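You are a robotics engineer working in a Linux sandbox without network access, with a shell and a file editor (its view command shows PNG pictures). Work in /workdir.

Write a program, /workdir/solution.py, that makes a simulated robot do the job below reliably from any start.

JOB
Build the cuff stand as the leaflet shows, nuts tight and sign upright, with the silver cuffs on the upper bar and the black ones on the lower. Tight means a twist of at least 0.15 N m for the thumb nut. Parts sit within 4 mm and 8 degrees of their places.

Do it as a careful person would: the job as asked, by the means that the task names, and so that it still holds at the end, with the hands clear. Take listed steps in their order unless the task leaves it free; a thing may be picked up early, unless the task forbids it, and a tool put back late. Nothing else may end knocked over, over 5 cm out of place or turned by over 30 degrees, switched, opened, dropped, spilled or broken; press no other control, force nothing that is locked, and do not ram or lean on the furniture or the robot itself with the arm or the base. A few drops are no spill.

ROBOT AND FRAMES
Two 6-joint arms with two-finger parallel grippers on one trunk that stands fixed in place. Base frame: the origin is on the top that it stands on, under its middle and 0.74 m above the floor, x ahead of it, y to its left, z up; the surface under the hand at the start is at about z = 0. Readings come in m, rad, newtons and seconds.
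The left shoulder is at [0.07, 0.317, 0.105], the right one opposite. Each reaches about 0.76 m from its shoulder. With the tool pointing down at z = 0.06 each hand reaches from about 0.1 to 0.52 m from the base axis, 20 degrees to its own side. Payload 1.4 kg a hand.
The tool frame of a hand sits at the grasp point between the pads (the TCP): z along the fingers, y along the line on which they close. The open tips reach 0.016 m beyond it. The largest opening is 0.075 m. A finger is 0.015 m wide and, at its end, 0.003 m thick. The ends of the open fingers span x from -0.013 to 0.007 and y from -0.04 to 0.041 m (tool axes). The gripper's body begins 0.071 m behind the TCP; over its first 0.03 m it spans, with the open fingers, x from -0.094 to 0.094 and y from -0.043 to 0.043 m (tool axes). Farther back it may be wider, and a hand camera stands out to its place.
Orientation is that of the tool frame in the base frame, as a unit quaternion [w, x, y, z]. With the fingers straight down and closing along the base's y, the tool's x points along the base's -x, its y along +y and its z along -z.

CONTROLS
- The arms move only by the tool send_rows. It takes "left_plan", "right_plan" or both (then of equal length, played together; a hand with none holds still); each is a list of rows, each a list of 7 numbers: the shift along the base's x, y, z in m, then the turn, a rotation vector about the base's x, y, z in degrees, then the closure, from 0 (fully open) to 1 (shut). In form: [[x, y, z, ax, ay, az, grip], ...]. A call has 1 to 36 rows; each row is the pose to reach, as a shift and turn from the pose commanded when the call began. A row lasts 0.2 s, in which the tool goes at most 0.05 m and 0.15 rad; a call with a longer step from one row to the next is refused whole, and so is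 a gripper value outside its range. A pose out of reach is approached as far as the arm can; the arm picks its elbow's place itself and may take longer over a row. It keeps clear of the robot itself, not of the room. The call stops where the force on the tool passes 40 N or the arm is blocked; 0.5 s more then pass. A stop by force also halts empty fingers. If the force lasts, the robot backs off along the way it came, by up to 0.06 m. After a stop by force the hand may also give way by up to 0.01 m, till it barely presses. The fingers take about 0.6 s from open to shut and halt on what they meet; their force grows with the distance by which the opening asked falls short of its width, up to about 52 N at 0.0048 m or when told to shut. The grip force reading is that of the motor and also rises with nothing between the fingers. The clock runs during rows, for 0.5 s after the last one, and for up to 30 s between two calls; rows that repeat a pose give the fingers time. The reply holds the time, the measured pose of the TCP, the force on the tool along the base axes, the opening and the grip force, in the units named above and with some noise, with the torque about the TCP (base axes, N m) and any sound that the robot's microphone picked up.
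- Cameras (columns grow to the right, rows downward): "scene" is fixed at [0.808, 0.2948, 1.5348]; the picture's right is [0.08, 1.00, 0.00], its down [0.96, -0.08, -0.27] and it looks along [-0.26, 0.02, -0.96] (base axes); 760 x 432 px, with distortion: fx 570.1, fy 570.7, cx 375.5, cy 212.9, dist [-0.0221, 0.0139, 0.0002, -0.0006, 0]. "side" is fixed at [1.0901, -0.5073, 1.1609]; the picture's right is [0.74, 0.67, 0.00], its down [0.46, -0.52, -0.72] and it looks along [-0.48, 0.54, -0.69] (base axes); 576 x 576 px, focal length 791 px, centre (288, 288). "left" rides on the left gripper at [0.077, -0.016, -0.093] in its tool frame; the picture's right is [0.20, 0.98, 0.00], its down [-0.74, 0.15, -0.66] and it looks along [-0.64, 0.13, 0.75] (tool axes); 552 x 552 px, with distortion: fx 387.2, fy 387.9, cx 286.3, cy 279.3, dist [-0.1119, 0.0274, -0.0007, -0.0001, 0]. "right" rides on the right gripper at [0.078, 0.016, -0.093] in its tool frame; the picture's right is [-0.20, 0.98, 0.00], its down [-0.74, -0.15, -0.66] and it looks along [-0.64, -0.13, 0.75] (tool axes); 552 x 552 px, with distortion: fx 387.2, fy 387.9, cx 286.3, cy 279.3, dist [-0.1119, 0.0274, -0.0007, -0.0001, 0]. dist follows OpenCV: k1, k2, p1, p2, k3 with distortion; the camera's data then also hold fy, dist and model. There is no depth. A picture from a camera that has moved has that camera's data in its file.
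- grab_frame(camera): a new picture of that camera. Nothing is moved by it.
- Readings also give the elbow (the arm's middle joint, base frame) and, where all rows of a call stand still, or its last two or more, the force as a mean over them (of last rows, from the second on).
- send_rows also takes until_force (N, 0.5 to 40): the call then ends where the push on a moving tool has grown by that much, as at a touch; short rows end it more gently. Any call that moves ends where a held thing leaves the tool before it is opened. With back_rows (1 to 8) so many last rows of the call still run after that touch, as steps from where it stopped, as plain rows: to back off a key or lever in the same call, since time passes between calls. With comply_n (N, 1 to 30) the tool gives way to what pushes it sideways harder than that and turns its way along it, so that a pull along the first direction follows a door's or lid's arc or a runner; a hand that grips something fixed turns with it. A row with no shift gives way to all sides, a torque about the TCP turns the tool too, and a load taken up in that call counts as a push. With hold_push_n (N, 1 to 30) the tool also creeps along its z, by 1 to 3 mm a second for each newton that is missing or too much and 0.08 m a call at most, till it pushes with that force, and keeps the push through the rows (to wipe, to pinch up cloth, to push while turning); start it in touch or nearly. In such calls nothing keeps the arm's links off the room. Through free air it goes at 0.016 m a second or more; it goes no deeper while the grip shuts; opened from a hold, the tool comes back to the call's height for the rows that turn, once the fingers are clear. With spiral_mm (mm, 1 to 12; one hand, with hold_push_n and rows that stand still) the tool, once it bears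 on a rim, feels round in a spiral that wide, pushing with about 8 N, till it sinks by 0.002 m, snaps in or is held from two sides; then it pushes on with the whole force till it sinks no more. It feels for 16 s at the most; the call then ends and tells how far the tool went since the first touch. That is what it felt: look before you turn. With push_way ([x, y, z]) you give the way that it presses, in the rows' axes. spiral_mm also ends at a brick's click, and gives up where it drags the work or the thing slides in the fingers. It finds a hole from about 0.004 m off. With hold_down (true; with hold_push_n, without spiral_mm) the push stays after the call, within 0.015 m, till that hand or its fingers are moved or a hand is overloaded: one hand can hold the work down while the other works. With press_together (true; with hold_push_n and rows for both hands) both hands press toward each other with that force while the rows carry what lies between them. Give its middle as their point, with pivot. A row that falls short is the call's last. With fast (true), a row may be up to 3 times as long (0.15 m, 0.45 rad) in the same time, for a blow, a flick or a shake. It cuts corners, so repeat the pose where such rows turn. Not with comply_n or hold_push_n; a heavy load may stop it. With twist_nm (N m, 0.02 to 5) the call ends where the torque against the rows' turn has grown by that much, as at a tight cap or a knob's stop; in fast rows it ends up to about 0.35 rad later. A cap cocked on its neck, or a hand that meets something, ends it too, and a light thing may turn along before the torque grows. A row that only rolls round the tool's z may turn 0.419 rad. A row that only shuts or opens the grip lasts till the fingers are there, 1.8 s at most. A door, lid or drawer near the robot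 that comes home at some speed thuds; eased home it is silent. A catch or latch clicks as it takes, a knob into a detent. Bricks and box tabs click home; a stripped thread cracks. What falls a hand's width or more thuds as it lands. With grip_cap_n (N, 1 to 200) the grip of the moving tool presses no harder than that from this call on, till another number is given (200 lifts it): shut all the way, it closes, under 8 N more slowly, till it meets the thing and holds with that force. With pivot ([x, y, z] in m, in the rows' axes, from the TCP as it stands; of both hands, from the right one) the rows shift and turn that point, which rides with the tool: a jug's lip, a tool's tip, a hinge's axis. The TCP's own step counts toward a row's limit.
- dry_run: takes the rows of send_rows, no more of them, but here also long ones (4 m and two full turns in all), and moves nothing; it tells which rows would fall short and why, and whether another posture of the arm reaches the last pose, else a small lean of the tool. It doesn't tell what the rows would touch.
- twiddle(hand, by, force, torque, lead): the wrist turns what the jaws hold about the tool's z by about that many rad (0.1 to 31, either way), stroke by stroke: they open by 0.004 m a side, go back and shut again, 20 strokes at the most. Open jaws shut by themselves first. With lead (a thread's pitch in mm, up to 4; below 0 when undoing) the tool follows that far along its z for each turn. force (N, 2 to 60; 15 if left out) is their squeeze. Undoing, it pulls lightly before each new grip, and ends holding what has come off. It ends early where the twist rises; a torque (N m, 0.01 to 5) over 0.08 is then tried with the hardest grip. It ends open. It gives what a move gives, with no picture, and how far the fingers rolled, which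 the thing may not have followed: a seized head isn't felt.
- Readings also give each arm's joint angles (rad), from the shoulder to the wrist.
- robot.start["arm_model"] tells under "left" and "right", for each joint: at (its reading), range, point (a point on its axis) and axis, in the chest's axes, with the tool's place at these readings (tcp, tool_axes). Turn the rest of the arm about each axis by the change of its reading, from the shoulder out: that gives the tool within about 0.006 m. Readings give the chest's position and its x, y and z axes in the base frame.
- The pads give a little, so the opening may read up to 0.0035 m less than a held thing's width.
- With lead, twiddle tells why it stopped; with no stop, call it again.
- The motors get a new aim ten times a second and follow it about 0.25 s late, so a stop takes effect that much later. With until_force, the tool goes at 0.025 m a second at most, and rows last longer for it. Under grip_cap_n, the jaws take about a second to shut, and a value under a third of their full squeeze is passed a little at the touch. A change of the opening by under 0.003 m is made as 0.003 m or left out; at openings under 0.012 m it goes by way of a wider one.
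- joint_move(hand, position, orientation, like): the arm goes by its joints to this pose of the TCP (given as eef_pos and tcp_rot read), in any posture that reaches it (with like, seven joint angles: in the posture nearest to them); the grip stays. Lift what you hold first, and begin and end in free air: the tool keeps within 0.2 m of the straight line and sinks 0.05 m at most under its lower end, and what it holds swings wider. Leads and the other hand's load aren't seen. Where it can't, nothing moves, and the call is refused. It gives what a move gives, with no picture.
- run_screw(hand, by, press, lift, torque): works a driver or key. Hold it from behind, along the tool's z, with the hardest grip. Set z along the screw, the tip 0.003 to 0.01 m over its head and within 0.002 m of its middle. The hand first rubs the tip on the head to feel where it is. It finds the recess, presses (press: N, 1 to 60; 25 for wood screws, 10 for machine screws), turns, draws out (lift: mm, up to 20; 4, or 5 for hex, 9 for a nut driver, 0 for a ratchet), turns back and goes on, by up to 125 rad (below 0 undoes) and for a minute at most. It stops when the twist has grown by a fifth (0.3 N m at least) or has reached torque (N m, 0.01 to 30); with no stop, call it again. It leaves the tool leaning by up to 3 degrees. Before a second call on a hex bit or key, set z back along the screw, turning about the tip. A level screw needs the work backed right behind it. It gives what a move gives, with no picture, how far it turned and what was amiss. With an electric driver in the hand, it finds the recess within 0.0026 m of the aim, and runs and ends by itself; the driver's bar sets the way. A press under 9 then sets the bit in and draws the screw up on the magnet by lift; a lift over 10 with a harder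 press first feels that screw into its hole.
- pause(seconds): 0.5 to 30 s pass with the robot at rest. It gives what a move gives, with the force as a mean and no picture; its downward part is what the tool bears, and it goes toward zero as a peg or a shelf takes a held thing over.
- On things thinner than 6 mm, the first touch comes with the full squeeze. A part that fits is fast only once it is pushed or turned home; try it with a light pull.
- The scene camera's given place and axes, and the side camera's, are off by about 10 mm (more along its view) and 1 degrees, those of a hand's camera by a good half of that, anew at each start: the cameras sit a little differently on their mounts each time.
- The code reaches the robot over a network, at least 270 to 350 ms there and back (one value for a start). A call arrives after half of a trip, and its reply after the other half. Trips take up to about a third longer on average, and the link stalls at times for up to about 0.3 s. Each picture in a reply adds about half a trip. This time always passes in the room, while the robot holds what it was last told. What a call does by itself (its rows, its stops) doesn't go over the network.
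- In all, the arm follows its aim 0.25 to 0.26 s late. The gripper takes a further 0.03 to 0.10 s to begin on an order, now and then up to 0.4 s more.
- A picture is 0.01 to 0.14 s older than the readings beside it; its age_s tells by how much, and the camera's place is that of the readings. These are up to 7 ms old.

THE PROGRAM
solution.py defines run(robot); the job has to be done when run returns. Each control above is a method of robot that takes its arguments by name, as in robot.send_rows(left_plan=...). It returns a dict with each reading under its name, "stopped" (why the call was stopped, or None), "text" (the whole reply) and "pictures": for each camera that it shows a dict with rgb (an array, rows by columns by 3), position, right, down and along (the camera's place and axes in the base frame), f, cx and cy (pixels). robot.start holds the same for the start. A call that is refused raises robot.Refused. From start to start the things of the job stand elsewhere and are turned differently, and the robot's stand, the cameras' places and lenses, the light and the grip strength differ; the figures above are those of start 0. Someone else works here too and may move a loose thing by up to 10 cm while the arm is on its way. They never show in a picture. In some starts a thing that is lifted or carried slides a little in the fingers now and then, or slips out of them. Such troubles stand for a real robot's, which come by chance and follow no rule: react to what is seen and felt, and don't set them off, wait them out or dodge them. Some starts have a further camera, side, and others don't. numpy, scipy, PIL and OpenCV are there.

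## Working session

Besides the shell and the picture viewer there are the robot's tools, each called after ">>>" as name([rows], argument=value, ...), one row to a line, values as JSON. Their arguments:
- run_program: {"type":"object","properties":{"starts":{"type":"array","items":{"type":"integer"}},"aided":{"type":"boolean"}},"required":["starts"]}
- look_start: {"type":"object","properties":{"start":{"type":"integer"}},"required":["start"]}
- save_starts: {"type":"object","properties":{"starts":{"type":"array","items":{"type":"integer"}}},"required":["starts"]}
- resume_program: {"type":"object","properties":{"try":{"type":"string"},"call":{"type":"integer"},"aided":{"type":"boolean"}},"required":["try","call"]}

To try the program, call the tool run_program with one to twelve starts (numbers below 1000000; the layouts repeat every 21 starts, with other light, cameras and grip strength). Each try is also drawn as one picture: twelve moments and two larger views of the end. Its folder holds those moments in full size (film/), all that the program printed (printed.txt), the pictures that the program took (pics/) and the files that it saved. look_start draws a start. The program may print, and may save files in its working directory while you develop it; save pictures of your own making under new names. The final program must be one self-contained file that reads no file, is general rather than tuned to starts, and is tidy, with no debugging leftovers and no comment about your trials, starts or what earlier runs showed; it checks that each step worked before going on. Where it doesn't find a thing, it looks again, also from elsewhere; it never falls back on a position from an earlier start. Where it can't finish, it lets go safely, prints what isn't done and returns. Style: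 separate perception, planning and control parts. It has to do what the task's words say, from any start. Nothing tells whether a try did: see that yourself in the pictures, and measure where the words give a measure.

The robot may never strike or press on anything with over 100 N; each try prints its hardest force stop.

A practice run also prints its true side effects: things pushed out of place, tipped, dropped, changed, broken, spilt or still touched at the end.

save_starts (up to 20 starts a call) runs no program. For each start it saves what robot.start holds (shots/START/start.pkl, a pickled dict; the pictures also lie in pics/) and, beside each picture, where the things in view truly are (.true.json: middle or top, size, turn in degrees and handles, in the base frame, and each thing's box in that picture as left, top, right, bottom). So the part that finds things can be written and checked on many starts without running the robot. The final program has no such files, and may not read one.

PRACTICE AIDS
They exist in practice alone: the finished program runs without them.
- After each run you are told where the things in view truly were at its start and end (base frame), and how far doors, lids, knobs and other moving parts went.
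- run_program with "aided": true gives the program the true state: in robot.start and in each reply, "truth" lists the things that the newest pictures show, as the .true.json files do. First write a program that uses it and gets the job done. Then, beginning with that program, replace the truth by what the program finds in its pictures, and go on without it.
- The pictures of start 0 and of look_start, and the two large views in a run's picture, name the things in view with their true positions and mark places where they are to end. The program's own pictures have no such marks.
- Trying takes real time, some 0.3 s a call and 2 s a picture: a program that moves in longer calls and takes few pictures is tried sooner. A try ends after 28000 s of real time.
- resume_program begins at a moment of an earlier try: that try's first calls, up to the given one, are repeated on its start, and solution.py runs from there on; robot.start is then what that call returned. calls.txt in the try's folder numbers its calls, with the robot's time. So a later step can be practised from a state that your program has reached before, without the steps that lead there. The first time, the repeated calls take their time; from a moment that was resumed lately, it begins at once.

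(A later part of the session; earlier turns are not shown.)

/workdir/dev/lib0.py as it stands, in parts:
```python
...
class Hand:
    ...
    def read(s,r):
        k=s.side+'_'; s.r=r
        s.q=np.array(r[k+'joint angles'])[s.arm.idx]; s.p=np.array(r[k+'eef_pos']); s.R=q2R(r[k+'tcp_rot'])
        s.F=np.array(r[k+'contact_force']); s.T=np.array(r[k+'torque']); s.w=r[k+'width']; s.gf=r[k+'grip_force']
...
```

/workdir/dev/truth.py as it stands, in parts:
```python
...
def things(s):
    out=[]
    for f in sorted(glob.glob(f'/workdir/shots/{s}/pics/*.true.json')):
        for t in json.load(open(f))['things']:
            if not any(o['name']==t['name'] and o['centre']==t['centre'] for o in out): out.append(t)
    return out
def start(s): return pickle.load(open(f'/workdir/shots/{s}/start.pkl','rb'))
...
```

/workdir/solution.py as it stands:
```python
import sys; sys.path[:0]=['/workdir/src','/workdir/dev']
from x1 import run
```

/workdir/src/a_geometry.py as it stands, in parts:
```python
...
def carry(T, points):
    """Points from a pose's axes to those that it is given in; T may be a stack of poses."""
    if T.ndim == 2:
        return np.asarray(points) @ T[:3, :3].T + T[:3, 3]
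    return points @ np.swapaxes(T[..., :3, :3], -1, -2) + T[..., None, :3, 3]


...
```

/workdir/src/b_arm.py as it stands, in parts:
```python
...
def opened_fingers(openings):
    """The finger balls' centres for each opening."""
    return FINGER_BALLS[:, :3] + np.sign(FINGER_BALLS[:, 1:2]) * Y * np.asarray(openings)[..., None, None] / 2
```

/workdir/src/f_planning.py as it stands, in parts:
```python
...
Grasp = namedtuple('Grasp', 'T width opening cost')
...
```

```bash
cd /workdir; cat src/f_planning.py dev/p1.py dev/aid.py dev/x1.py
```

```text
from e_belief import *  # dev
from scipy.sparse.csgraph import dijkstra
from collections import namedtuple


# ----------------------------------------------------------------------------------------------
# Planning: what is in the way, how to hold a part, where to look from, and how to get there
# ----------------------------------------------------------------------------------------------

class Trouble(Exception):
    """A step did not work, or there is no way to do it."""


Grasp = namedtuple('Grasp', 'T width opening cost')
JOINT_REACH = np.array([0.45, 0.45, 0.35, 0.25, 0.2, 0.13])
BACK_OFF, LIFT, LET_GO = 0.045, 0.035, 0.009


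class Room:
    """The things that the arm has to keep clear of."""

    def __init__(self, belief, placed):
        self.arm, self.stand, self.placed = belief.arm, belief.stand, placed
        self.solids = [(solid, inverse(T), carry(T, solid.corners).min(0), carry(T, solid.corners).max(0))
                       for shape, T in placed for solid in shape.solids]

    def gaps(self, centres, radii, horizon=0.04):
        """For each set of balls, its least distance from anything, the table included."""
        low, high = (centres - radii[:, None]).min(1) - horizon, (centres + radii[:, None]).max(1) + horizon
        gaps = np.minimum(low[:, 2] + horizon, horizon)
        for solid, back, least, most in self.solids:
            near = ((low < most) & (high > least)).all(1)
            if near.any():
                gaps[near] = np.minimum(gaps[near], (solid.distance(carry(back, centres[near])) - radii).min(1))
        return gaps

    def clearances(self, postures, openings, held=None):
        """How far the fingers, and how far all the rest, are from touching anything."""
        tools = self.stand @ self.arm.forward(postures)
        links, thick = self.arm.link_balls(postures)
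        links = carry(self.stand, links)
        riders = PALM_BALLS if held is None else np.vstack([PALM_BALLS, held])
        centres = carry(tools, riders[:, :3])
        outer = slice(len(PALM_BALLS) - 3, None)
        own = np.linalg.norm(centres[:, outer, None] - links[:, None, :14], axis=-1) - riders[outer, 3:] - thick[:14]
        rest = np.min([self.gaps(centres, riders[:, 3]), self.gaps(links[:, 3:], thick[3:]), own.min((1, 2)) + 0.01], 0)
        return self.gaps(carry(tools, opened_fingers(openings)), FINGER_BALLS[:, 3]), rest

    def postures(self, tools):
        return self.arm.backward(inverse(self.stand) @ tools)

    def joint_strain(self, moves):
        """For each row of tool poses, a cost of coming near the joints' ends."""
        room = self.arm.room(self.postures(moves)).min(-1)
        return np.where(room > 2 * DEG, 2 * np.exp(-np.abs(room) / (5 * DEG)), np.inf)

    def space_strain(self, moves, openings):
        """For each row of tool poses, a cost of coming near things."""
        count, length = moves.shape[:2]
        gaps = self.clearances(self.postures(moves).reshape(-1, 6), np.repeat(openings, length))
        fingers, rest = (gap.reshape(count, length).min(1) for gap in gaps)
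        strain = 2 * np.exp(-np.abs(fingers) / (2 * MM)) + 4 * np.exp(-np.abs(rest) / (6 * MM))
        return np.where((fingers > 0.7 * MM) & (rest > 4 * MM), strain, np.inf)

    def hides(self, point, eyes):
        """For each eye, whether something stands between it and the point."""
        line = point + (eyes - point)[:, None] * np.linspace(0.25, 0.9, 14)[:, None]
        return self.gaps(line, np.zeros(14)) < 0.006


def cheapest(floors, extra, enough=12, batch=60):
    """Costs floors + extra(indices), worked out only for the likeliest candidates; else infinite."""
    costs = np.full(len(floors), np.inf)
    order = np.argsort(floors)[:min(np.isfinite(floors).sum(), 4000)]
    for first in range(0, len(order), batch):
        chosen = order[first:first + batch]
        if (costs <= floors[chosen[0]] + (first > 500) * 10).sum() >= enough:
            break
        costs[chosen] = floors[chosen] + extra(chosen)
    return costs


def taking(tools):
    """The poses on the way to each grasp and up from it."""
    return np.stack([tools @ shift(z=-BACK_OFF), tools @ shift(z=-BACK_OFF / 2), tools @ shift(z=-0.01), tools,
                     shift(z=LIFT) @ tools], axis=-3)


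def leaving(way, grasps):
    """The poses that bring a part along its way with each grasp, and the hand back from its end."""
    tools = np.array(way) @ grasps[..., None, :, :]
    return np.concatenate([tools, tools[..., -1:, :, :] @ shifts(z=[-12, -35])], axis=-3)


class Planner:
    def __init__(self, belief):
        self.belief, self.arm = belief, belief.arm
        self.fixtures = []
        self.random = np.random.default_rng(1)
        self.pools = {}

    def room(self, *leave_out):
        belief = self.belief
        placed = [(body.kind.shape, belief.where(body)) for body in belief.bodies if body.kind and body.T is not None
                  and body.parent is not belief.hand and body not in leave_out]
        return Room(belief, self.fixtures + placed)

    def pool(self, kind):
        """Many grasps of a part in which only the pads come near it."""
        if kind not in self.pools:
            tools, widths, costs = kind.grasps(self.random, 5000)
            openings = np.minimum(widths + self.random.choice([9, 14, 20], len(widths)) * MM, FULL_OPENING)
            fingers = kind.shape.distance(carry(tools, opened_fingers(widths + 4 * MM))) - FINGER_BALLS[:, 3]
            palm = (kind.shape.distance(carry(tools, PALM_BALLS[:, :3])) - PALM_BALLS[:, 3]).min(1)
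            costs = costs + 4 * np.exp(-np.abs(palm) / (4 * MM)) + 2 * np.exp(-(openings - widths) / (6 * MM))
            good = (fingers.min(1) > 1 * MM) & (palm > 3 * MM)
            self.pools[kind] = Grasp(tools[good], widths[good], openings[good], costs[good])
        return self.pools[kind]

    def transfer(self, kind, start, ways, room):
        """The best grasp to take a part at start and bring it along one of the ways: cost, grasp, way."""
        pool, ways = self.pool(kind), np.array(ways)
        takes = taking(start @ pool.T)
        usable = np.flatnonzero(np.isfinite(room.joint_strain(takes)))
        usable = self.random.permutation(usable)[:20000 // len(ways)]
        leaves = np.array([leaving(way, pool.T[usable]) for way in ways])
        floors = pool.cost[usable] + room.joint_strain(takes[usable]) + room.joint_strain(leaves)

        def extra(chosen):
            way, k = np.unravel_index(chosen, floors.shape)
            strain = room.space_strain(takes[usable[k]], pool.opening[usable[k]])
            go = np.isfinite(strain)
            if go.any():
                strain[go] += room.space_strain(leaves[way[go], k[go]], pool.width[usable[k[go]]] + LET_GO)
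            return strain

        costs = cheapest(floors.ravel(), extra, 3)
        if not np.isfinite(costs).any():
            return np.inf, None, None
        way, k = np.unravel_index(costs.argmin(), floors.shape)
        return costs.min(), Grasp(*(field[usable[k]] for field in pool)), ways[way]

    def best_grasps(self, kind, moves, openings, room, count=40):
        """The pool's indices that serve best for one of the stacks of moves, and their costs."""
        pool = self.pool(kind)
        floors = pool.cost + room.joint_strain(moves)
        floors = floors + self.random.random(floors.shape)
        flat, openings = moves.reshape(-1, *moves.shape[2:]), np.tile(openings, len(moves))
        costs = cheapest(floors.ravel(), lambda k: room.space_strain(flat[k], openings[k]), 2 * count)
        costs = costs.reshape(floors.shape).min(0)
        best = np.argsort(costs)[:min(count, np.isfinite(costs).sum())]
        return best, costs[best]

    def free_rests(self, kind, board, room, count=300):
        """Poses in which a part could lie on a free, handy place of the board."""
        spots = board @ shifts(self.random.uniform(-400, 400, 8 * count), self.random.uniform(-150, 150, 8 * count))
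        rests = spots @ turns(Z, self.random.uniform(-np.pi, np.pi, len(spots))) @ kind.rests[0]
        rests = rests @ np.array(kind.twins)[self.random.integers(len(kind.twins), size=len(rests))]
        corners = carry(inverse(board) @ rests, kind.shape.corners)
        reach = np.linalg.norm(rests[:, :2, 3] - self.arm.foot[:2], axis=1)
        rests = rests[(np.abs(corners[..., :2]) < [0.405, 0.155]).all((1, 2)) & (reach > 0.17) & (reach < 0.46)]
        others = Room(self.belief, [(shape, shift(z=1) @ T) for shape, T in room.placed if shape is not Board.shape])
        gaps = others.gaps(carry(shift(z=1) @ rests, kind.balls[:, :3]), kind.balls[:, 3])
        return rests[gaps > 0.02][:count]

    def regrasp(self, kind, start, ways, board, room):
        """A grasp and a way that lay a part down where it can be taken anew for one of the ways."""
        pool = self.pool(kind)
        firsts, first_costs = self.best_grasps(kind, taking(start @ pool.T)[None], pool.opening, room, 80)
        ways = np.array(ways)[self.random.permutation(len(ways))[:6]]
        lasts, last_costs = self.best_grasps(kind, np.array([leaving(way, pool.T) for way in ways]),
                                             pool.width + LET_GO, room, 80)
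        rests = self.free_rests(kind, board, room)
        if not (len(firsts) and len(lasts) and len(rests)):
            return np.inf, None, None
        sides = []
        for chosen, costs in ((firsts, first_costs), (lasts, last_costs)):
            moves = taking(rests[:, None] @ pool.T[chosen])
            sides.append((chosen, moves, costs + room.joint_strain(moves)))
        best = np.inf, None, None
        for k in np.argsort(sum(floors.min(1) for _, _, floors in sides))[:40]:
            costs = [cheapest(floors[k], lambda i: room.space_strain(moves[k, i], pool.opening[chosen[i]]), 1, 20)
                     for chosen, moves, floors in sides]
            cost = costs[0].min() + min(costs[1].min(), 50)
            if cost < best[0]:
                grasp = Grasp(*(field[firsts[costs[0].argmin()]] for field in pool))
                best = cost, grasp, [shift(z=LIFT) @ rests[k], rests[k]]
        return best

    def viewpoint(self, point, near, opening, distance=0.17, target=None, held=None, count=600):
        """A posture close to near in which the hand camera sees the point past the fingertips."""
        random, room = self.random, self.room()
        tools = (turns(Z, random.uniform(-np.pi, np.pi, count)) @ turns(Y, random.uniform(-70, 15, count) * DEG)
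                 @ turn(Y, np.pi))
        rays = unit(np.c_[random.uniform(-0.1, 0.15, count), random.uniform(-0.42, -0.22, count), np.ones(count)])
        ranges = distance * random.uniform(0.9, 1.5, count)
        seen = carry(self.belief.camera.T, rays * ranges[:, None])
        tools[:, :3, 3] = point - np.einsum('nij,nj->ni', tools[:, :3, :3], seen)
        postures, eyes = room.postures(tools), (tools @ self.belief.camera.T)[:, :3, 3]
        floors = (room.joint_strain(tools[:, None]) + 2 * ranges / distance + 2 * (1 - unit(eyes - point)[:, 2])
                  + 5 * np.linalg.norm((np.nan_to_num(postures) - near) * JOINT_REACH, axis=1))
        others = self.room(target)

        def extra(k):
            gaps = np.minimum(*room.clearances(postures[k], np.full(len(k), opening), held))
            return np.where(gaps > 0.022, 3.0 * others.hides(point, eyes[k]), np.inf)

        costs = cheapest(floors, extra, 1)
        if not np.isfinite(costs).any():
            raise Trouble('no place to look from')
        return postures[costs.argmin()]

    def route(self, start, goal, opening, held=None):
        """Postures that lead from start to goal, well clear of everything where there is room."""
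        room = self.room()

        def gaps(postures):
            return np.minimum(*room.clearances(postures, np.full(len(postures), opening), held))

        ends = np.array([start, goal])
        end_gaps = gaps(ends)

        def free(a, b, margin):
            postures = np.linspace(a, b, int(np.abs(b - a) @ JOINT_REACH / 0.012) + 2)
            away = np.linalg.norm((postures[:, None] - ends) * JOINT_REACH, axis=2)
            needed = np.minimum(margin, (np.minimum(end_gaps, margin) - 1 * MM + 0.15 * away).min(1))
            return (gaps(postures) >= needed).all()

        for margin, count in ((0.022, 0), (0.022, 80), (0.015, 200), (0.008, 400)):
            raised = np.array([0, -0.35, 1.35, 0.9, np.pi / 2, 0])
            nodes = start + self.random.choice([0, 0, 0.25, 0.5, 0.75, 1, 1], (count, 1)) * (goal - start)
            nodes += self.random.random((count, 1)) * (raised - nodes) * [0, 1, 1, 1, 0.6, 0.3]
            nodes += self.random.standard_normal((count, 6)) * self.random.random((count, 1)) * 0.07 / JOINT_REACH
            nodes = nodes[self.arm.room(nodes) > 4 * DEG]
            nodes = np.vstack([ends, nodes[gaps(nodes) > margin]]) if len(nodes) else ends
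            lengths = np.linalg.norm((nodes[:, None] - nodes) * JOINT_REACH, axis=2) + 0.01
            tried = set()
            while len(tried) < 250:
                _, before = dijkstra(lengths, indices=0, return_predecessors=True)
                if before[1] < 0:
                    break
                path = [1]
                while path[-1]:
                    path.append(before[path[-1]])
                for a, b in zip(path, path[1:]):
                    if (a, b) not in tried:
                        tried.add((a, b))
                        if not free(nodes[a], nodes[b], margin):
                            lengths[a, b] = lengths[b, a] = 0
                            break
                else:
                    return nodes[path[-2::-1]]
        raise Trouble('no free way for the arm')
from aid import *
from truth import things,start
def fixtures(board):
    rear=board[0,3]-.18
    return [(Shape([box((-20,0),600,(0,300))]),shift(rear,board[1,3]+.34)@turn(Y,-27*DEG)),(Shape([prism(12,[(0,100),(90,100)]),prism(12,[(0,50),(900,50)])]),pose()),
            (Shape([box((-40,45),(-102,102),(0,8)),prism(12,[(0,110),(90,110)])]),shift(.06,.3))]
def layout(s):
    ts=things(s)
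    for k in (s+21,):
        if k<40: ts+=[t for t in things(k) if not any(np.linalg.norm(np.subtract(t['centre'],o['centre']))<.004 and t['name']==o['name'] for o in ts)]
    return true_poses(ts)
if __name__=='__main__':
  d=start(1); arm=Arm(d['arm_model']['left'],np.array(d['chest position']))
  for s in map(int,sys.argv[2:]):
    L=layout(s); b=Belief(arm,np.zeros(6)); b.errors*=0; pl=Planner(b); B={}
    for k,T in L:
        body=b.add(k,KINDS['cuff' if k in('silver','black') else k]); b.place(body,T,spread(1,1)); B.setdefault(k,[]).append(body)
    if 'board' not in B or 'base' not in B: print(s,'skip'); continue
    board=B['board'][0].T; pl.fixtures=fixtures(board); base=B['base'][0]
    p=base.T[:3,3]; hd=heading(p-arm.foot); base.T=pose(p)@turn(Z,hd+(-90+float(sys.argv[1]))*DEG); W=base.T
    SP=W@shift(y=SHORT_Y*MM); TP=W@shift(y=TALL_Y*MM); LB=SP@shift(z=.083); UB=TP@shift(z=.168)
    up=lambda T,h:[shift(z=h)@T,shift(z=h/2)@T,T]
    steps=[('sign',0,up(W@shift(y=SLOT_Y*MM,z=.012),.025)),('short',0,up(SP,.035)),('tall',0,up(TP,.035)),('bar',0,up(LB,.065)),('bar',1,up(UB,.065))]
    steps+=[('nut',k,[shift(z=.02)@N,N,N@turn(Z,-.6),N@turn(Z,-1.2)]) for k,N in enumerate((LB@shift(z=.034),UB@shift(z=.034)))]
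    steps+=[(c,k,[T@shift(x=sg*x) for x in (.15,.12,.09,.056)]) for c,T in(('silver',UB),('black',LB)) for k,sg in enumerate((1,-1))]
    o=''; t0=time.time()
    for key,k,way in steps:
        if len(B.get(key,[]))<=k: continue
        body=B[key][k]; kind=body.kind; room=pl.room(body); ways=[np.array(way)@t for t in kind.twins]
        c,g,w=pl.transfer(kind,body.T,ways,room); o+=' %s %.1f'%(key,c)
        if c>4 and kind.rests: c2,g,w=pl.regrasp(kind,body.T,ways,board,room); o+='/%.1f'%c2
        body.T=way[-1]
    print(s,'r %.2f'%np.linalg.norm((p-arm.foot)[:2]),o,'%.0fs'%(time.time()-t0),flush=True)
"""dev only: truth adapter and recorder"""
import sys,pickle,time,json,os; sys.path[:0]=['/workdir/src','/workdir/dev']
from g_control import *
np.set_printoptions(precision=2,suppress=True,linewidth=200)
K=np.repeat([1000,57.3],3)
def draw(pic,items,sc=1):
    im=cv2.resize(pic.rgb[:,:,::-1].astype(np.uint8),None,fx=sc,fy=sc,interpolation=cv2.INTER_CUBIC)
    for sh,T,scr,col in items:
        for u in Sight(pic,sh,T,scr).pixels: cv2.circle(im,np.int32(((u+.5)*sc-.5)*16),10,col,-1,cv2.LINE_AA,4)
    return im
KINDS=dict(board=Board(),holder=Holder(),base=Base(),sign=Sign(),short=Post(SHORT_BODY),tall=Post(TALL_BODY),bar=Bar(),nut=Nut(),cuff=Cuff())
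def true_poses(things):
    """list of (key, pose) from a truth list; tilts are guessed from the nearest board edge"""
    out=[]; B=[t for t in things if t['name']=='green work board']
    for t in things:
        c=np.array(t['centre']); Rz=turn(Z,t['yaw']*DEG); n=t['name']; T=pose(c)@Rz
        if n=='green work board': out.append(('board',pose([*c[:2],.009])@Rz))
        elif n=='stand base': out.append(('base',T@shift(z=.013)))
        elif n=='sign holder': out.append(('holder',T@shift(z=-.007)))
        elif n=='cream sign': out.append(('sign',T@shift(z=-.0005)))
        elif n.endswith('post'):
            L=t['size'][2]; R=turn(X,-np.pi/2) if t['tilt']>45 else pose()
            out.append((n.split()[0],pose(c)@R@shift(z=.02-L/2)))
        elif n in('velvet bar','thumb nut','silver cuff','black polish cuff'):
            key={'velvet bar':'bar','thumb nut':'nut','silver cuff':'silver','black polish cuff':'black'}[n]
            if 3<t['tilt']<60 and B:
                off=c[:2]-B[0]['centre'][:2]; out_dir=np.sign(off[0])*X if .17-abs(off[0])<.42-abs(off[1]) else np.sign(off[1])*Y
                T=pose(c)@turn(np.cross(Z,out_dir),t['tilt']*DEG)@Rz
            if key in('silver','black'): T=T@shift(z=-.0015)
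            out.append((key,T))
    return out
from aid import *
def run(robot):
    st=robot.start; arm=Arm(st['arm_model']['left'],np.array(st['chest position']))
    b=Belief(arm,arm.backward(read_pose(st))); h=Hand(robot,b)
    base=b.add('base',Base()); W=shift(.345,.4,.035)@turn(Z,np.pi/2)
    b.place(base,W,spread((5,5,.3),(.1,.1,2))); n=[0]
    def look(fingers=False):
        pic=Picture(robot.grab_frame(camera='left')['pictures']['left'])
        b.arrive(arm.backward(pic.given_pose@inverse(CAMERA_MOUNT)))
        hs,fs=hand_shape(h.opening)
        if fingers:
            f=b.between(b.camera,b.hand); m=match_edges(pic,fs,f.T,b.doubt(f)+spread(.3,.1)); print('fingers',m.share,motion_between(f.T,m.T)*K); b.observe(f,m.T,m.information)
        f=b.between(b.camera,base); scr=[(hs,inverse(b.camera.T),.003)]
        m=match_edges(pic,base.kind.shape,f.T,2*b.doubt(f)+spread(.5,.2),scr)
        print('base',round(m.share,2),m.count,motion_between(f.T,m.T)*K,np.sqrt(np.diag(b.doubt(f)))*K)
        if m.share>.6: b.observe(f,m.T,m.information@np.linalg.inv(np.eye(6)+spread(.1,.03)@m.information))
        n[0]+=1; cv2.imwrite(f'o{n[0]:02d}.png',draw(pic,[(base.kind.shape,b.between(b.camera,base).T,scr,(0,255,0)),(fs,inverse(b.camera.T),[],(0,0,255))]))
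    look(True)
    D=turn(Y,np.pi)
    for yaw,tilt,dx,dy,z in ((0,0,-.02,0,.16),(70,0,0,-.04,.15),(-60,0,0,.04,.15),(0,25,-.06,0,.15),(40,-8,0,0,.10)):
        h.follow([h.posture_for(shift(.345+dx,.4+dy,z)@turn(Z,yaw*DEG)@turn(Y,-tilt*DEG)@D)]); look(True)
    print(b.errors/DEG, motion_between(CAMERA_MOUNT,b.camera.T)*K, motion_between(pose(arm.foot),b.foot.T)*K, motion_between(W,base.T)*K)
    mid=(SHORT_Y+TALL_Y)/2*MM
    Gs=[shift(y=mid)@turn(Z,k*np.pi)@turn(Y,-38*DEG)@D@shift(x=-.006,z=-.015) for k in (0,1)]
    for G in Gs: print(h.posture_for(base.T@G)/DEG)
    G=Gs[0]
    h.follow([h.posture_for(base.T@shift(z=.03)@G)],opening=.069); look(True)
    h.settle(base.T@shift(z=.003)@G,.8*MM); look()
    for z in (-.004,-.009):
        h.line(base.T@shift(z=z)@G); print(z,motion_between(base.T,h.T@inverse(G))*K,h.force)
    look()
    h.grip(0); print('grip',h.opening,h.reply['left_grip_force'],motion_between(base.T,h.T@inverse(G))*K); look()
    W0=base.T.copy(); G=inverse(W0)@h.T; b.attach(base,b.hand); b.loosen(base,spread(2,2)); T0=W0@G
    for z in (0,.005,.01,.02,.03):
        h.line(shift(z=z)@T0); print(z,motion_between(T0,h.T)*K,h.force,h.opening)
    b.loosen(base,spread(2,2)); look(); print('base',motion_between(W0,b.where(base))*K)
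    q0=h.posture_for(T0)[5]; sgn=-1 if h.posture_for(W0@turn(Z,.1)@G)[5]>q0 else 1
    h.line(*[shift(z=.03)@W0@turn(Z,sgn*a*DEG)@G for a in range(15,151,15)],pace=.5); print(h.opening,h.posture/DEG)
    b.loosen(base,spread(2,2)); look(); W1=W0@turn(Z,sgn*150*DEG); print('base',motion_between(W1,b.where(base))*K)
    robot.grab_frame(camera='side')
    h.line(shift(z=-.005)@W1@G); h.grip(.069); h.line(shift(z=.06)@W1@G); b.place(base,W1,spread((5,5,.3),(.1,.1,3))); look()
    print('base',motion_between(W1,b.where(base))*K)
```

```bash
cd /workdir; python3 dev/truth.py 0; cat dev/truth.py dev/use.sh dev/mont.py dev/dims.py; ls runs/006_start0/pics start0/pics shots/0 shots/0/pics; cat shots/0/pics/000_scene.true.json | head -60
```

```text
== 0 [0.1582, 0.5391, 0.132] [0.3991, -0.2977, 0.1313] ['scene', 'right', 'left', 'side'] [0.808  0.2948 1.5348]
   black polish cuff {'centre': [0.45, -0.063, 0.04], 'size': [0.045, 0.065, 0.062], 'yaw': 140.0, 'tilt': 0, 'foot_top_z': [0.009, 0.071]}
   black polish cuff {'centre': [0.453, 0.029, 0.04], 'size': [0.045, 0.065, 0.062], 'yaw': 91.0, 'tilt': 0, 'foot_top_z': [0.009, 0.071]}
   boxed cuff {'centre': [0.235, -0.345, 0.034], 'size': [0.084, 0.058, 0.068], 'yaw': 180.0, 'tilt': 0, 'foot_top_z': [0.0, 0.068]}
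   boxed cuff {'centre': [0.235, -0.44, 0.034], 'size': [0.084, 0.058, 0.068], 'yaw': 180.0, 'tilt': 0, 'foot_top_z': [0.0, 0.068]}
   cream sign {'centre': [0.454, 0.414, 0.037], 'size': [0.08, 0.003, 0.045], 'yaw': 91.0, 'tilt': 0, 'foot_top_z': [0.014, 0.059]}
   cuff stand leaflet {'centre': [0.072, 0.639, 0.133], 'size': [0.42, 0.193, 0.265], 'yaw': 89.0, 'tilt': 0, 'foot_top_z': [0.0, 0.265]}
   green work board {'centre': [0.36, 0.343, 0.005], 'size': [0.84, 0.34, 0.009], 'yaw': 91.0, 'tilt': 0, 'foot_top_z': [0.0, 0.009]}
   short post {'centre': [0.313, 0.571, 0.019], 'size': [0.02, 0.02, 0.135], 'yaw': -63.0, 'tilt': 90, 'foot_top_z': [0.009, 0.029]}
   silver cuff {'centre': [0.483, 0.523, 0.04], 'size': [0.045, 0.065, 0.062], 'yaw': 90.0, 'tilt': 0, 'foot_top_z': [0.009, 0.071]}
   silver cuff {'centre': [0.513, 0.716, 0.04], 'size': [0.045, 0.065, 0.062], 'yaw': -57.0, 'tilt': 0, 'foot_top_z': [0.009, 0.071]}
   stand base {'centre': [0.247, 0.296, 0.022], 'size': [0.2, 0.156, 0.026], 'yaw': 7.0, 'tilt': 0, 'foot_top_z': [0.009, 0.035]}
   tall post {'centre': [0.242, 0.613, 0.019], 'size': [0.02, 0.02, 0.22], 'yaw': -7.0, 'tilt': 90, 'foot_top_z': [0.009, 0.029]}
   thumb nut {'centre': [0.518, 0.427, 0.015], 'size': [0.024, 0.023, 0.012], 'yaw': -145.0, 'tilt': 0, 'foot_top_z': [0.009, 0.021]}
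   thumb nut {'centre': [0.428, 0.189, 0.015], 'size': [0.024, 0.023, 0.012], 'yaw': -6.0, 'tilt': 0, 'foot_top_z': [0.009, 0.021]}
   velvet bar {'centre': [0.166, 0.052, 0.027], 'size': [0.228, 0.046, 0.046], 'yaw': 84.0, 'tilt': 12, 'foot_top_z': [0.0, 0.054]}
   velvet bar {'centre': [0.394, 0.102, 0.032], 'size': [0.228, 0.046, 0.046], 'yaw': 6.0, 'tilt': 0, 'foot_top_z': [0.009, 0.055]}
import json,glob,pickle,sys
import numpy as np
def things(s):
    out=[]
    for f in sorted(glob.glob(f'/workdir/shots/{s}/pics/*.true.json')):
        for t in json.load(open(f))['things']:
            if not any(o['name']==t['name'] and o['centre']==t['centre'] for o in out): out.append(t)
    return out
def start(s): return pickle.load(open(f'/workdir/shots/{s}/start.pkl','rb'))
if __name__=='__main__':
    for s in map(int,sys.argv[1:]):
        d=start(s)
        print('==',s,d['left_eef_pos'],d['right_eef_pos'],list(d['pictures']), d['pictures']['scene']['position'])
        for t in sorted(things(s),key=lambda t:t['name']):
            print('  ',t['name'],{k:v for k,v in t.items() if k not in('name','box')})
#!/bin/bash
# make solution.py a stub that runs a dev script
echo "import sys; sys.path[:0]=['/workdir/src','/workdir/dev']
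from $1 import run" > /workdir/solution.py
import cv2,sys,glob,numpy as np,os
def mont(files,out,cols=3,scale=1.0,rot=False):
    ims=[]
    for f in files:
        im=cv2.imread(f) if isinstance(f,str) else f
        if rot: im=im[::-1,::-1].copy()
        im=cv2.resize(im,None,fx=scale,fy=scale,interpolation=cv2.INTER_CUBIC if scale>1 else cv2.INTER_AREA)
        if isinstance(f,str): cv2.putText(im,os.path.basename(f)[:-4],(4,14),0,0.5,(0,255,255),1)
        ims.append(im)
    H=max(i.shape[0] for i in ims);W=max(i.shape[1] for i in ims)
    rows=(len(ims)+cols-1)//cols
    M=np.zeros((rows*H,cols*W,3),np.uint8)
    for k,im in enumerate(ims): M[k//cols*H:k//cols*H+im.shape[0],k%cols*W:k%cols*W+im.shape[1]]=im
    cv2.imwrite(out,M)
if __name__=='__main__':
    cols=int(sys.argv[1]);sc=float(sys.argv[2]);mont(sys.argv[3:],'/workdir/dev/m.png',abs(cols),sc,cols<0)
import sys,pickle,time; sys.path[:0]=['/workdir/src','/workdir/dev']
from t1 import *
def fit_dims(make,p0,views,iters=4,sig=None,cov=spread(3,2)):
    """views: list of [pic,T,screens]; joint fit of the shape parameters and the poses"""
    p=dict(p0); keys=[k for k in p]
    for it in range(iters):
        S=make(**p); H=np.eye(len(keys))/3.**2; g=np.zeros(len(keys))
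        D=[]
        for k in keys:
            for eps in (0.01,-0.01):
                S2=make(**{**p,k:p[k]+eps})
                from scipy.spatial import cKDTree
                tree=cKDTree(np.c_[S2.points,np.abs(S2.tangents)*1e-3]); d,i=tree.query(np.c_[S.points,np.abs(S.tangents)*1e-3])
                dd=(S2.points[i]-S.points)/eps; dd[d>1e-4]=0
                if (d>1e-4).mean()<0.02: break
            D.append(dd)
        D=np.stack(D,2); tree=cKDTree(S.points); sh=[]
        for v in views:
            pic,T,scr=v
            m=refine_edges(pic,S,T,T,cov,scr); v[1]=m.T; sh.append(m.share)
            s=Sight(pic,S,m.T,scr)
            if len(s.points)<8: continue
            reach=4 if it<iters-2 else 2
            off,cl=pic.edges_across(s.pixels,s.normals,reach)
            G=np.einsum('ni,nij->nj',s.normals,s.gains); Dp=np.einsum('ni,nik->nk',G[:,:3],D[tree.query(s.points)[1]])
            w=cl*s.weights/(1+(off/(0.5*reach))**2)**2
            A=np.linalg.inv((G.T*w)@G+np.linalg.inv(cov)); B=(G.T*w)@Dp
            H+=(Dp.T*w)@Dp-B.T@A@B; g+=Dp.T@(w*off)-B.T@A@(G.T@(w*off))
        d=np.linalg.solve(H,g)
        for k,x in zip(keys,d): p[k]+=x
        print({k:round(float(v),2) for k,v in p.items()},'share',np.round(np.mean(sh),3))
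    return p
if __name__=='__main__':
  def base2(h1,h2,sw,sl,ys,y1,y2,dep):
    return Shape([box(200,dep,(-26,0))],rectangle(0,y1,h1,h1,0)+rectangle(0,y2,h2,h2,0)+rectangle(0,ys,sl,sw,0),3)
  for s in (3,12,19):
    log=pickle.load(open(f'/workdir/runs/007_start{s}/cal.pkl','rb')); o=pickle.load(open(f'/workdir/dev/base{s}.pkl','rb'))
    V=[]
    for e,(T,_,_) in list(zip(log,o))[5:]:
        pic=Picture(e['pic']); V.append([pic,T,[(crude(e['w']*1000),inverse(pic.given_pose)@pose(e['p'],e['R']),0.006)]])
    fit_dims(base2,dict(h1=15,h2=15,sw=3.6,sl=82,ys=-62,y1=-21,y2=53,dep=156),V)
runs/006_start0/pics:
000_left.json
000_left.png
000_right.json
000_right.png
000_scene.json
000_scene.png
000_side.json
000_side.png
003_left.json
003_left.png
006_left.json
006_left.png
009_left.json
009_left.png
015_left.json
015_left.png
020_left.json
020_left.png
024_left.json
024_left.png
028_left.json
028_left.png
031_left.json
031_left.png
034_left.json
034_left.png
040_left.json
040_left.png
045_left.json
045_left.png
049_left.json
049_left.png
051_left.json
051_left.png
058_right.json
058_right.png
061_right.json
061_right.png
064_right.json
064_right.png
066_right.json
066_right.png
069_right.json
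069_right.png
070_left.json
070_left.png
071_side.json
071_side.png

shots/0:
pics
start.pkl

shots/0/pics:
000_left.json
000_left.png
000_left.true.json
000_right.json
000_right.png
000_right.true.json
000_scene.json
000_scene.png
000_scene.true.json
000_side.json
000_side.png
000_side.true.json

start0/pics:
000_left.json
000_left.png
000_right.json
000_right.png
000_scene.json
000_scene.png
000_side.json
000_side.png
{"time_s": 0.0, "things": [{"name": "stand base", "centre": [0.247, 0.296, 0.022], "size": [0.2, 0.156, 0.026], "yaw": 7.0, "tilt": 0, "foot_top_z": [0.009, 0.035], "box": [329, 128, 398, 206]}, {"name": "short post", "centre": [0.313, 0.571, 0.019], "size": [0.02, 0.02, 0.135], "yaw": -63.0, "tilt": 90, "foot_top_z": [0.009, 0.029], "box": [439, 178, 487, 188]}, {"name": "velvet bar", "centre": [0.166, 0.052, 0.027], "size": [0.228, 0.046, 0.046], "yaw": 84.0, "tilt": 12, "foot_top_z": [0.0, 0.054], "box": [233, 133, 316, 156]}, {"name": "black polish cuff", "centre": [0.45, -0.063, 0.04], "size": [0.045, 0.065, 0.062], "yaw": 140.0, "tilt": 0, "foot_top_z": [0.009, 0.071], "box": [217, 230, 248, 258]}, {"name": "black polish cuff", "centre": [0.453, 0.029, 0.04], "size": [0.045, 0.065, 0.062], "yaw": 91.0, "tilt": 0, "foot_top_z": [0.009, 0.071], "box": [257, 230, 279, 256]}, {"name": "tall post", "centre": [0.242, 0.613, 0.019], "size": [0.02, 0.02, 0.22], "yaw": -7.0, "tilt": 90, "foot_top_z": [0.009, 0.029], "box": [436, 153, 514, 165]}, {"name": "velvet bar", "centre": [0.394, 0.102, 0.032], "size": [0.228, 0.046, 0.046], "yaw": 6.0, "tilt": 0, "foot_top_z": [0.009, 0.055], "box": [282, 179, 308, 263]}, {"name": "silver cuff", "centre": [0.483, 0.523, 0.04], "size": [0.045, 0.065, 0.062], "yaw": 90.0, "tilt": 0, "foot_top_z": [0.009, 0.071], "box":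 [443, 229, 464, 255]}, {"name": "silver cuff", "centre": [0.513, 0.716, 0.04], "size": [0.045, 0.065, 0.062], "yaw": -57.0, "tilt": 0, "foot_top_z": [0.009, 0.071], "box": [512, 233, 542, 263]}, {"name": "cream sign", "centre": [0.454, 0.414, 0.037], "size": [0.08, 0.003, 0.045], "yaw": 91.0, "tilt": 0, "foot_top_z": [0.014, 0.059], "box": [397, 231, 427, 238]}, {"name": "thumb nut", "centre": [0.518, 0.427, 0.015], "size": [0.024, 0.023, 0.012], "yaw": -145.0, "tilt": 0, "foot_top_z": [0.009, 0.021], "box": [413, 254, 423, 264]}, {"name": "thumb nut", "centre": [0.428, 0.189, 0.015], "size": [0.024, 0.023, 0.012], "yaw": -6.0, "tilt": 0, "foot_top_z": [0.009, 0.021], "box": [324, 228, 333, 238]}, {"name": "cuff stand leaflet", "centre": [0.072, 0.639, 0.133], "size": [0.42, 0.193, 0.265], "yaw": 89.0, "tilt": 0, "foot_top_z": [0.0, 0.265], "box": [403, 34, 575, 140]}, {"name": "boxed cuff", "centre": [0.235, -0.345, 0.034], "size": [0.084, 0.058, 0.068], "yaw": 180.0, "tilt": 0, "foot_top_z": [0.0, 0.068], "box": [115, 156, 148, 194]}, {"name": "boxed cuff", "centre": [0.235, -0.44, 0.034], "size": [0.084, 0.058, 0.068], "yaw": 180.0, "tilt": 0, "foot_top_z": [0.0, 0.068], "box": [100, 159, 114, 196]}, {"name": "green work board", "centre": [0.36, 0.343, 0.005], "size": [0.84, 0.34, 0.009], "yaw": 91.0, "tilt": 0, "foot_top_z": [0.0, 0.009], "box": [231, 138, 542, 278]}]}
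```

View /workdir/start0/pics/000_side.png

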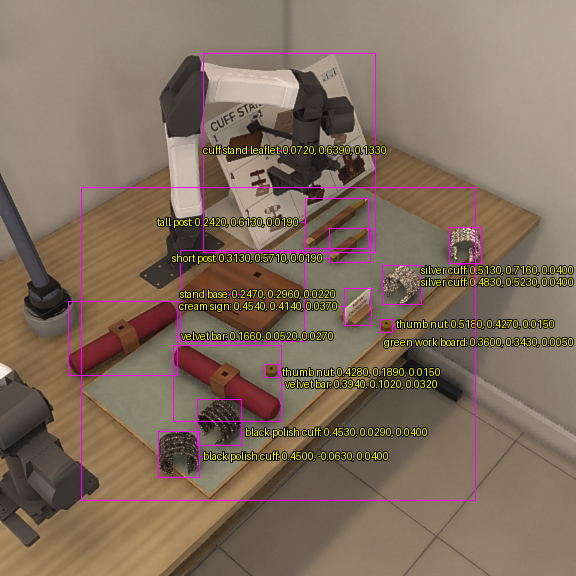

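View /workdir/shots/0/pics/000_scene.png

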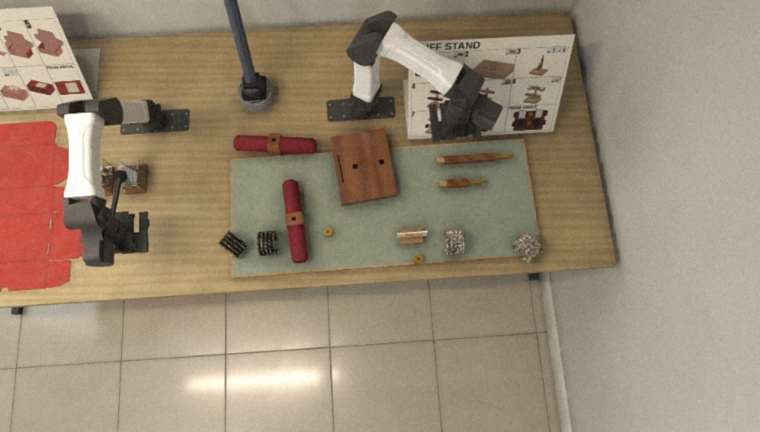

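```bash
cd /workdir; python3 dev/mont.py 4 0.75 runs/006_start0/pics/0{03,06,09,15,20,24,28,31,34,40,45,49}_left.png
```

```text
(no output)
```

View /workdir/dev/m.png

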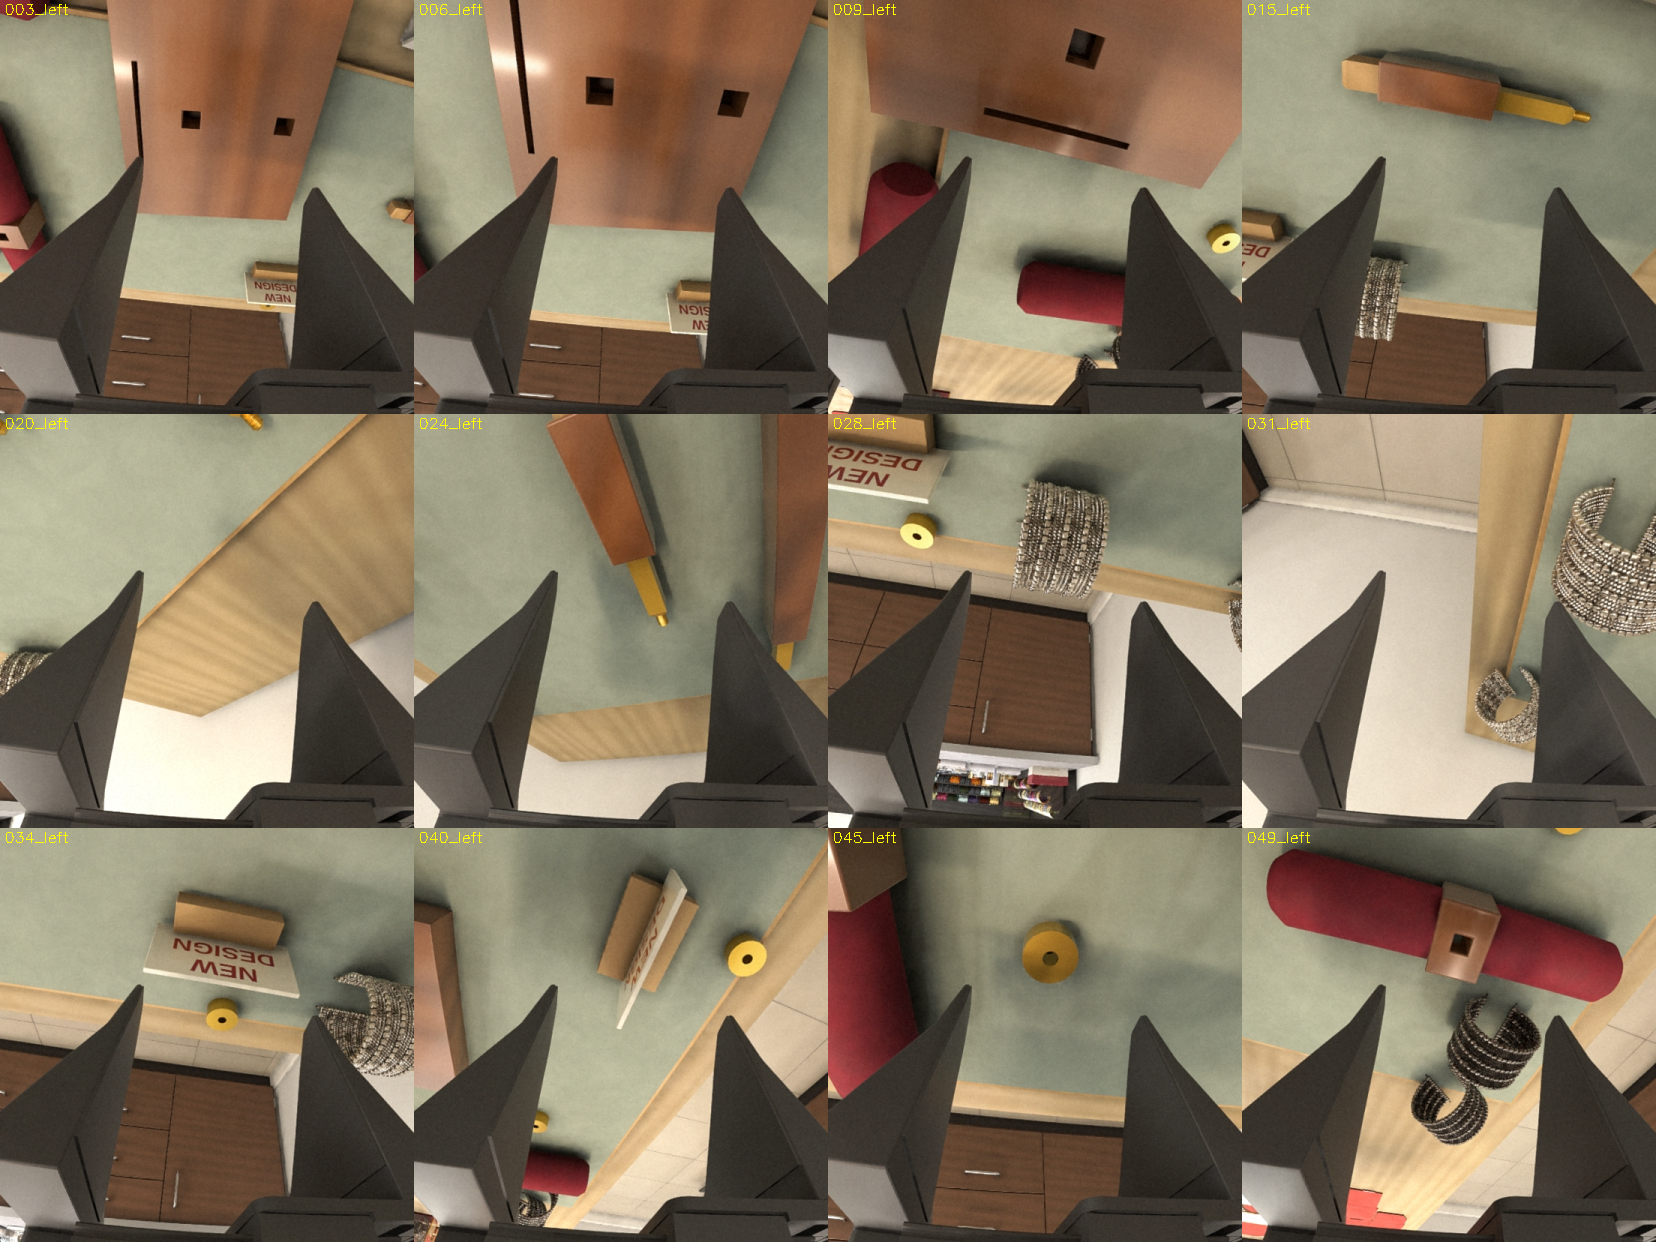

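```bash
cd /workdir; python3 - <<'E'
import re
s=open('src/f_planning.py').read()
old=s[s.index("            good = (fingers.min(1)"):s.index("            self.pools[kind] = Grasp(")]
new='''            good = (fingers.min(1) > 1 * MM) & (palm > 3 * MM)
            if kind.rests:
                ups = np.unique(np.round([(rest @ twin)[2] for rest in kind.rests for twin in kind.twins], 5), axis=0)
                balls = np.concatenate([opened_fingers(openings), np.tile(PALM_BALLS[:, :3], (len(tools), 1, 1))], 1)
                balls, radii = carry(tools, balls), np.r_[FINGER_BALLS[:, 3], PALM_BALLS[:, 3] + 5 * MM]
                good &= np.max([(balls @ up[:3] + up[3] - radii).min(1) for up in ups], axis=0) > 1.5 * MM
'''
s=s.replace(old,new)
open('src/f_planning.py','w').write(s)
E
python3 dev/p1.py 30 0 1 2 3 4 5 6 7 8 9 10; python3 - <<'E'
import sys; sys.path[:0]=['/workdir/dev']
from truth import *
for s in range(21):
    d=start(s); print(s,d['left_eef_pos'],d['right_eef_pos'],d['right_tcp_rot'],list(d['pictures']),[ (t['name'],t['centre']) for t in things(s) if t['name'] not in ('stand base','short post','tall post','velvet bar','black polish cuff','silver cuff','cream sign','thumb nut','sign holder','green work board','cuff stand leaflet') and t['centre'][1]>-.36])
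E
```

```text
0 r 0.19  sign 0.4 short inf/inf tall inf/4.7 bar 3.9 bar 3.4 nut 1.3 nut 2.6 silver 2.7 silver 2.9 black 2.0 black 2.9 4s
1 r 0.30  sign 0.4 short inf/50.9 tall inf/51.4 bar 0.8 bar 2.3 nut inf/3.6 nut 1.3 silver 2.4 silver inf/3.4 black 1.2 black 2.0 10s
2 r 0.23  sign 0.3 short inf/3.5 tall inf/3.9 bar 1.2 bar 2.5 nut 1.0 nut 1.5 silver 3.1 silver inf/1.9 black 2.3 black 2.3 8s
3 r 0.24  sign 0.3 short inf/3.4 tall inf/4.2 bar 1.1 bar 3.0 nut 0.9 nut inf/3.6 silver 0.8 silver 0.8 black 2.2 black inf/3.6 10s
4 r 0.25  sign 0.2 short inf/4.3 tall inf/3.1 bar 0.9 bar 2.5 nut 1.7 nut 1.3 silver 0.9 silver 1.9 black 0.6 black 0.9 5s
5 r 0.18  sign 0.4 short inf/inf tall inf/4.5 bar 2.1 bar 2.5 nut 1.8 nut inf/inf silver 0.8 silver inf/2.0 black 2.3 black inf/4.0 9s
6 skip
7 r 0.21  sign 0.2 short inf/3.3 tall inf/2.3 bar 1.2 bar 2.2 nut 1.4 nut 1.5 silver 0.7 silver 1.0 black 1.0 black 3.2 5s
8 r 0.21  sign 0.3 short inf/3.5 tall inf/3.7 bar 1.4 bar inf/3.6 nut 1.2 nut 2.0 silver 0.6 silver 5.0/1.7 black 1.8 black inf/2.6 10s
9 r 0.24  sign 0.3 short inf/3.1 tall inf/3.4 bar 2.6 bar 2.5 nut inf/inf nut 3.0 silver 0.9 silver 1.7 black 0.6 black 2.0 5s
10 r 0.19  sign 0.3 short inf/3.0 tall inf/3.0 bar 1.9 bar 3.2 nut 1.3 nut 3.9 silver 2.3 silver inf/2.0 black 1.3 black 2.5 6s
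0 [0.1582, 0.5391, 0.132] [0.3991, -0.2977, 0.1313] [0.003, 0.003, 1.0, 0.002] ['scene', 'right', 'left', 'side'] [('boxed cuff', [0.235, -0.345, 0.034])]
1 [0.3981, 0.2973, 0.1343] [0.3982, -0.2978, 0.1312] [0.001, 0.003, 1.0, 0.002] ['scene', 'right', 'left', 'side'] [('boxed cuff', [0.285, -0.295, 0.034])]
2 [0.1579, 0.5388, 0.1267] [0.3982, -0.2976, 0.1311] [0.001, 0.003, 1.0, 0.003] ['scene', 'right', 'left', 'side'] [('boxed cuff', [0.235, -0.345, 0.034])]
3 [0.3988, 0.2974, 0.1318] [0.3995, -0.298, 0.131] [0.004, 0.003, 1.0, 0.002] ['scene', 'right', 'left', 'side'] [('boxed cuff', [0.235, -0.345, 0.034])]
4 [0.0865, 0.6421, 0.1324] [0.3991, -0.2976, 0.1311] [0.003, 0.003, 1.0, 0.002] ['scene', 'right', 'left', 'side'] [('boxed cuff', [0.185, -0.34, 0.034]), ('boxed cuff', [0.185, -0.245, 0.034])]
5 [0.1583, 0.5388, 0.1264] [0.3993, -0.2979, 0.1308] [0.003, 0.002, 1.0, 0.003] ['scene', 'right', 'left', 'side'] [('boxed cuff', [0.235, -0.345, 0.034])]
6 [0.1926, 0.6247, 0.1204] [0.3978, -0.2975, 0.1314] [-0.001, 0.003, 1.0, 0.003] ['scene', 'right', 'left', 'side'] [('boxed cuff', [0.235, -0.345, 0.034])]
7 [0.1584, 0.5391, 0.1322] [0.3988, -0.2975, 0.1311] [0.002, 0.004, 1.0, 0.002] ['scene', 'right', 'left', 'side'] [('boxed cuff', [0.185, -0.295, 0.034])]
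8 [0.1586, 0.5395, 0.1338] [0.3974, -0.2976, 0.1319] [-0.001, 0.003, 1.0, 0.003] ['scene', 'right', 'left', 'side'] [('boxed cuff', [0.235, -0.345, 0.034])]
9 [0.3996, 0.2974, 0.1176] [0.3996, -0.2978, 0.1308] [0.003, 0.003, 1.0, 0.003] ['scene', 'right', 'left', 'side'] [('boxed cuff', [0.235, -0.345, 0.034])]
10 [0.3989, 0.2972, 0.1231] [0.3995, -0.2977, 0.1309] [0.003, 0.001, 1.0, 0.003] ['scene', 'right', 'left', 'side'] [('boxed cuff', [0.185, -0.345, 0.034])]
11 [0.3988, 0.2973, 0.1323] [0.3991, -0.2975, 0.1313] [0.004, 0.003, 1.0, 0.002] ['scene', 'right', 'left', 'side'] [('boxed cuff', [0.235, -0.295, 0.034])]
12 [0.1584, 0.5398, 0.1316] [0.3992, -0.2972, 0.1309] [0.003, 0.002, 1.0, 0.003] ['scene', 'right', 'left', 'side'] [('boxed cuff', [0.235, -0.345, 0.034])]
13 [0.3994, 0.2971, 0.1183] [0.3986, -0.2974, 0.1309] [0.002, 0.001, 1.0, 0.003] ['scene', 'right', 'left', 'side'] [('boxed cuff', [0.285, -0.295, 0.034])]
14 [0.158, 0.5396, 0.1327] [0.3984, -0.2988, 0.131] [0.001, 0.004, 1.0, -0.002] ['scene', 'right', 'left', 'side'] [('boxed cuff', [0.285, -0.295, 0.034])]
15 [0.3973, 0.2979, 0.1326] [0.3985, -0.2977, 0.1311] [0.002, 0.003, 1.0, 0.002] ['scene', 'right', 'left', 'side'] [('boxed cuff', [0.235, -0.295, 0.034])]
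16 [0.3988, 0.2973, 0.1273] [0.3972, -0.2976, 0.1297] [-0.005, 0.002, 1.0, 0.003] ['scene', 'right', 'left', 'side'] [('boxed cuff', [0.235, -0.345, 0.034])]
17 [0.1588, 0.5396, 0.1323] [0.399, -0.2975, 0.1311] [0.003, 0.002, 1.0, 0.003] ['scene', 'right', 'left', 'side'] [('boxed cuff', [0.235, -0.345, 0.034])]
18 [0.3986, 0.2971, 0.1321] [0.3987, -0.2976, 0.131] [0.002, 0.002, 1.0, 0.002] ['scene', 'right', 'left', 'side'] [('boxed cuff', [0.235, -0.345, 0.034])]
19 [0.3974, 0.2971, 0.1327] [0.3988, -0.2972, 0.1309] [0.002, 0.002, 1.0, 0.004] ['scene', 'right', 'left', 'side'] [('boxed cuff', [0.235, -0.345, 0.034])]
20 [0.3977, 0.2971, 0.132] [0.3995, -0.2974, 0.1308] [0.003, 0.003, 1.0, 0.002] ['scene', 'right', 'left', 'side'] [('boxed cuff', [0.235, -0.295, 0.034])]
```

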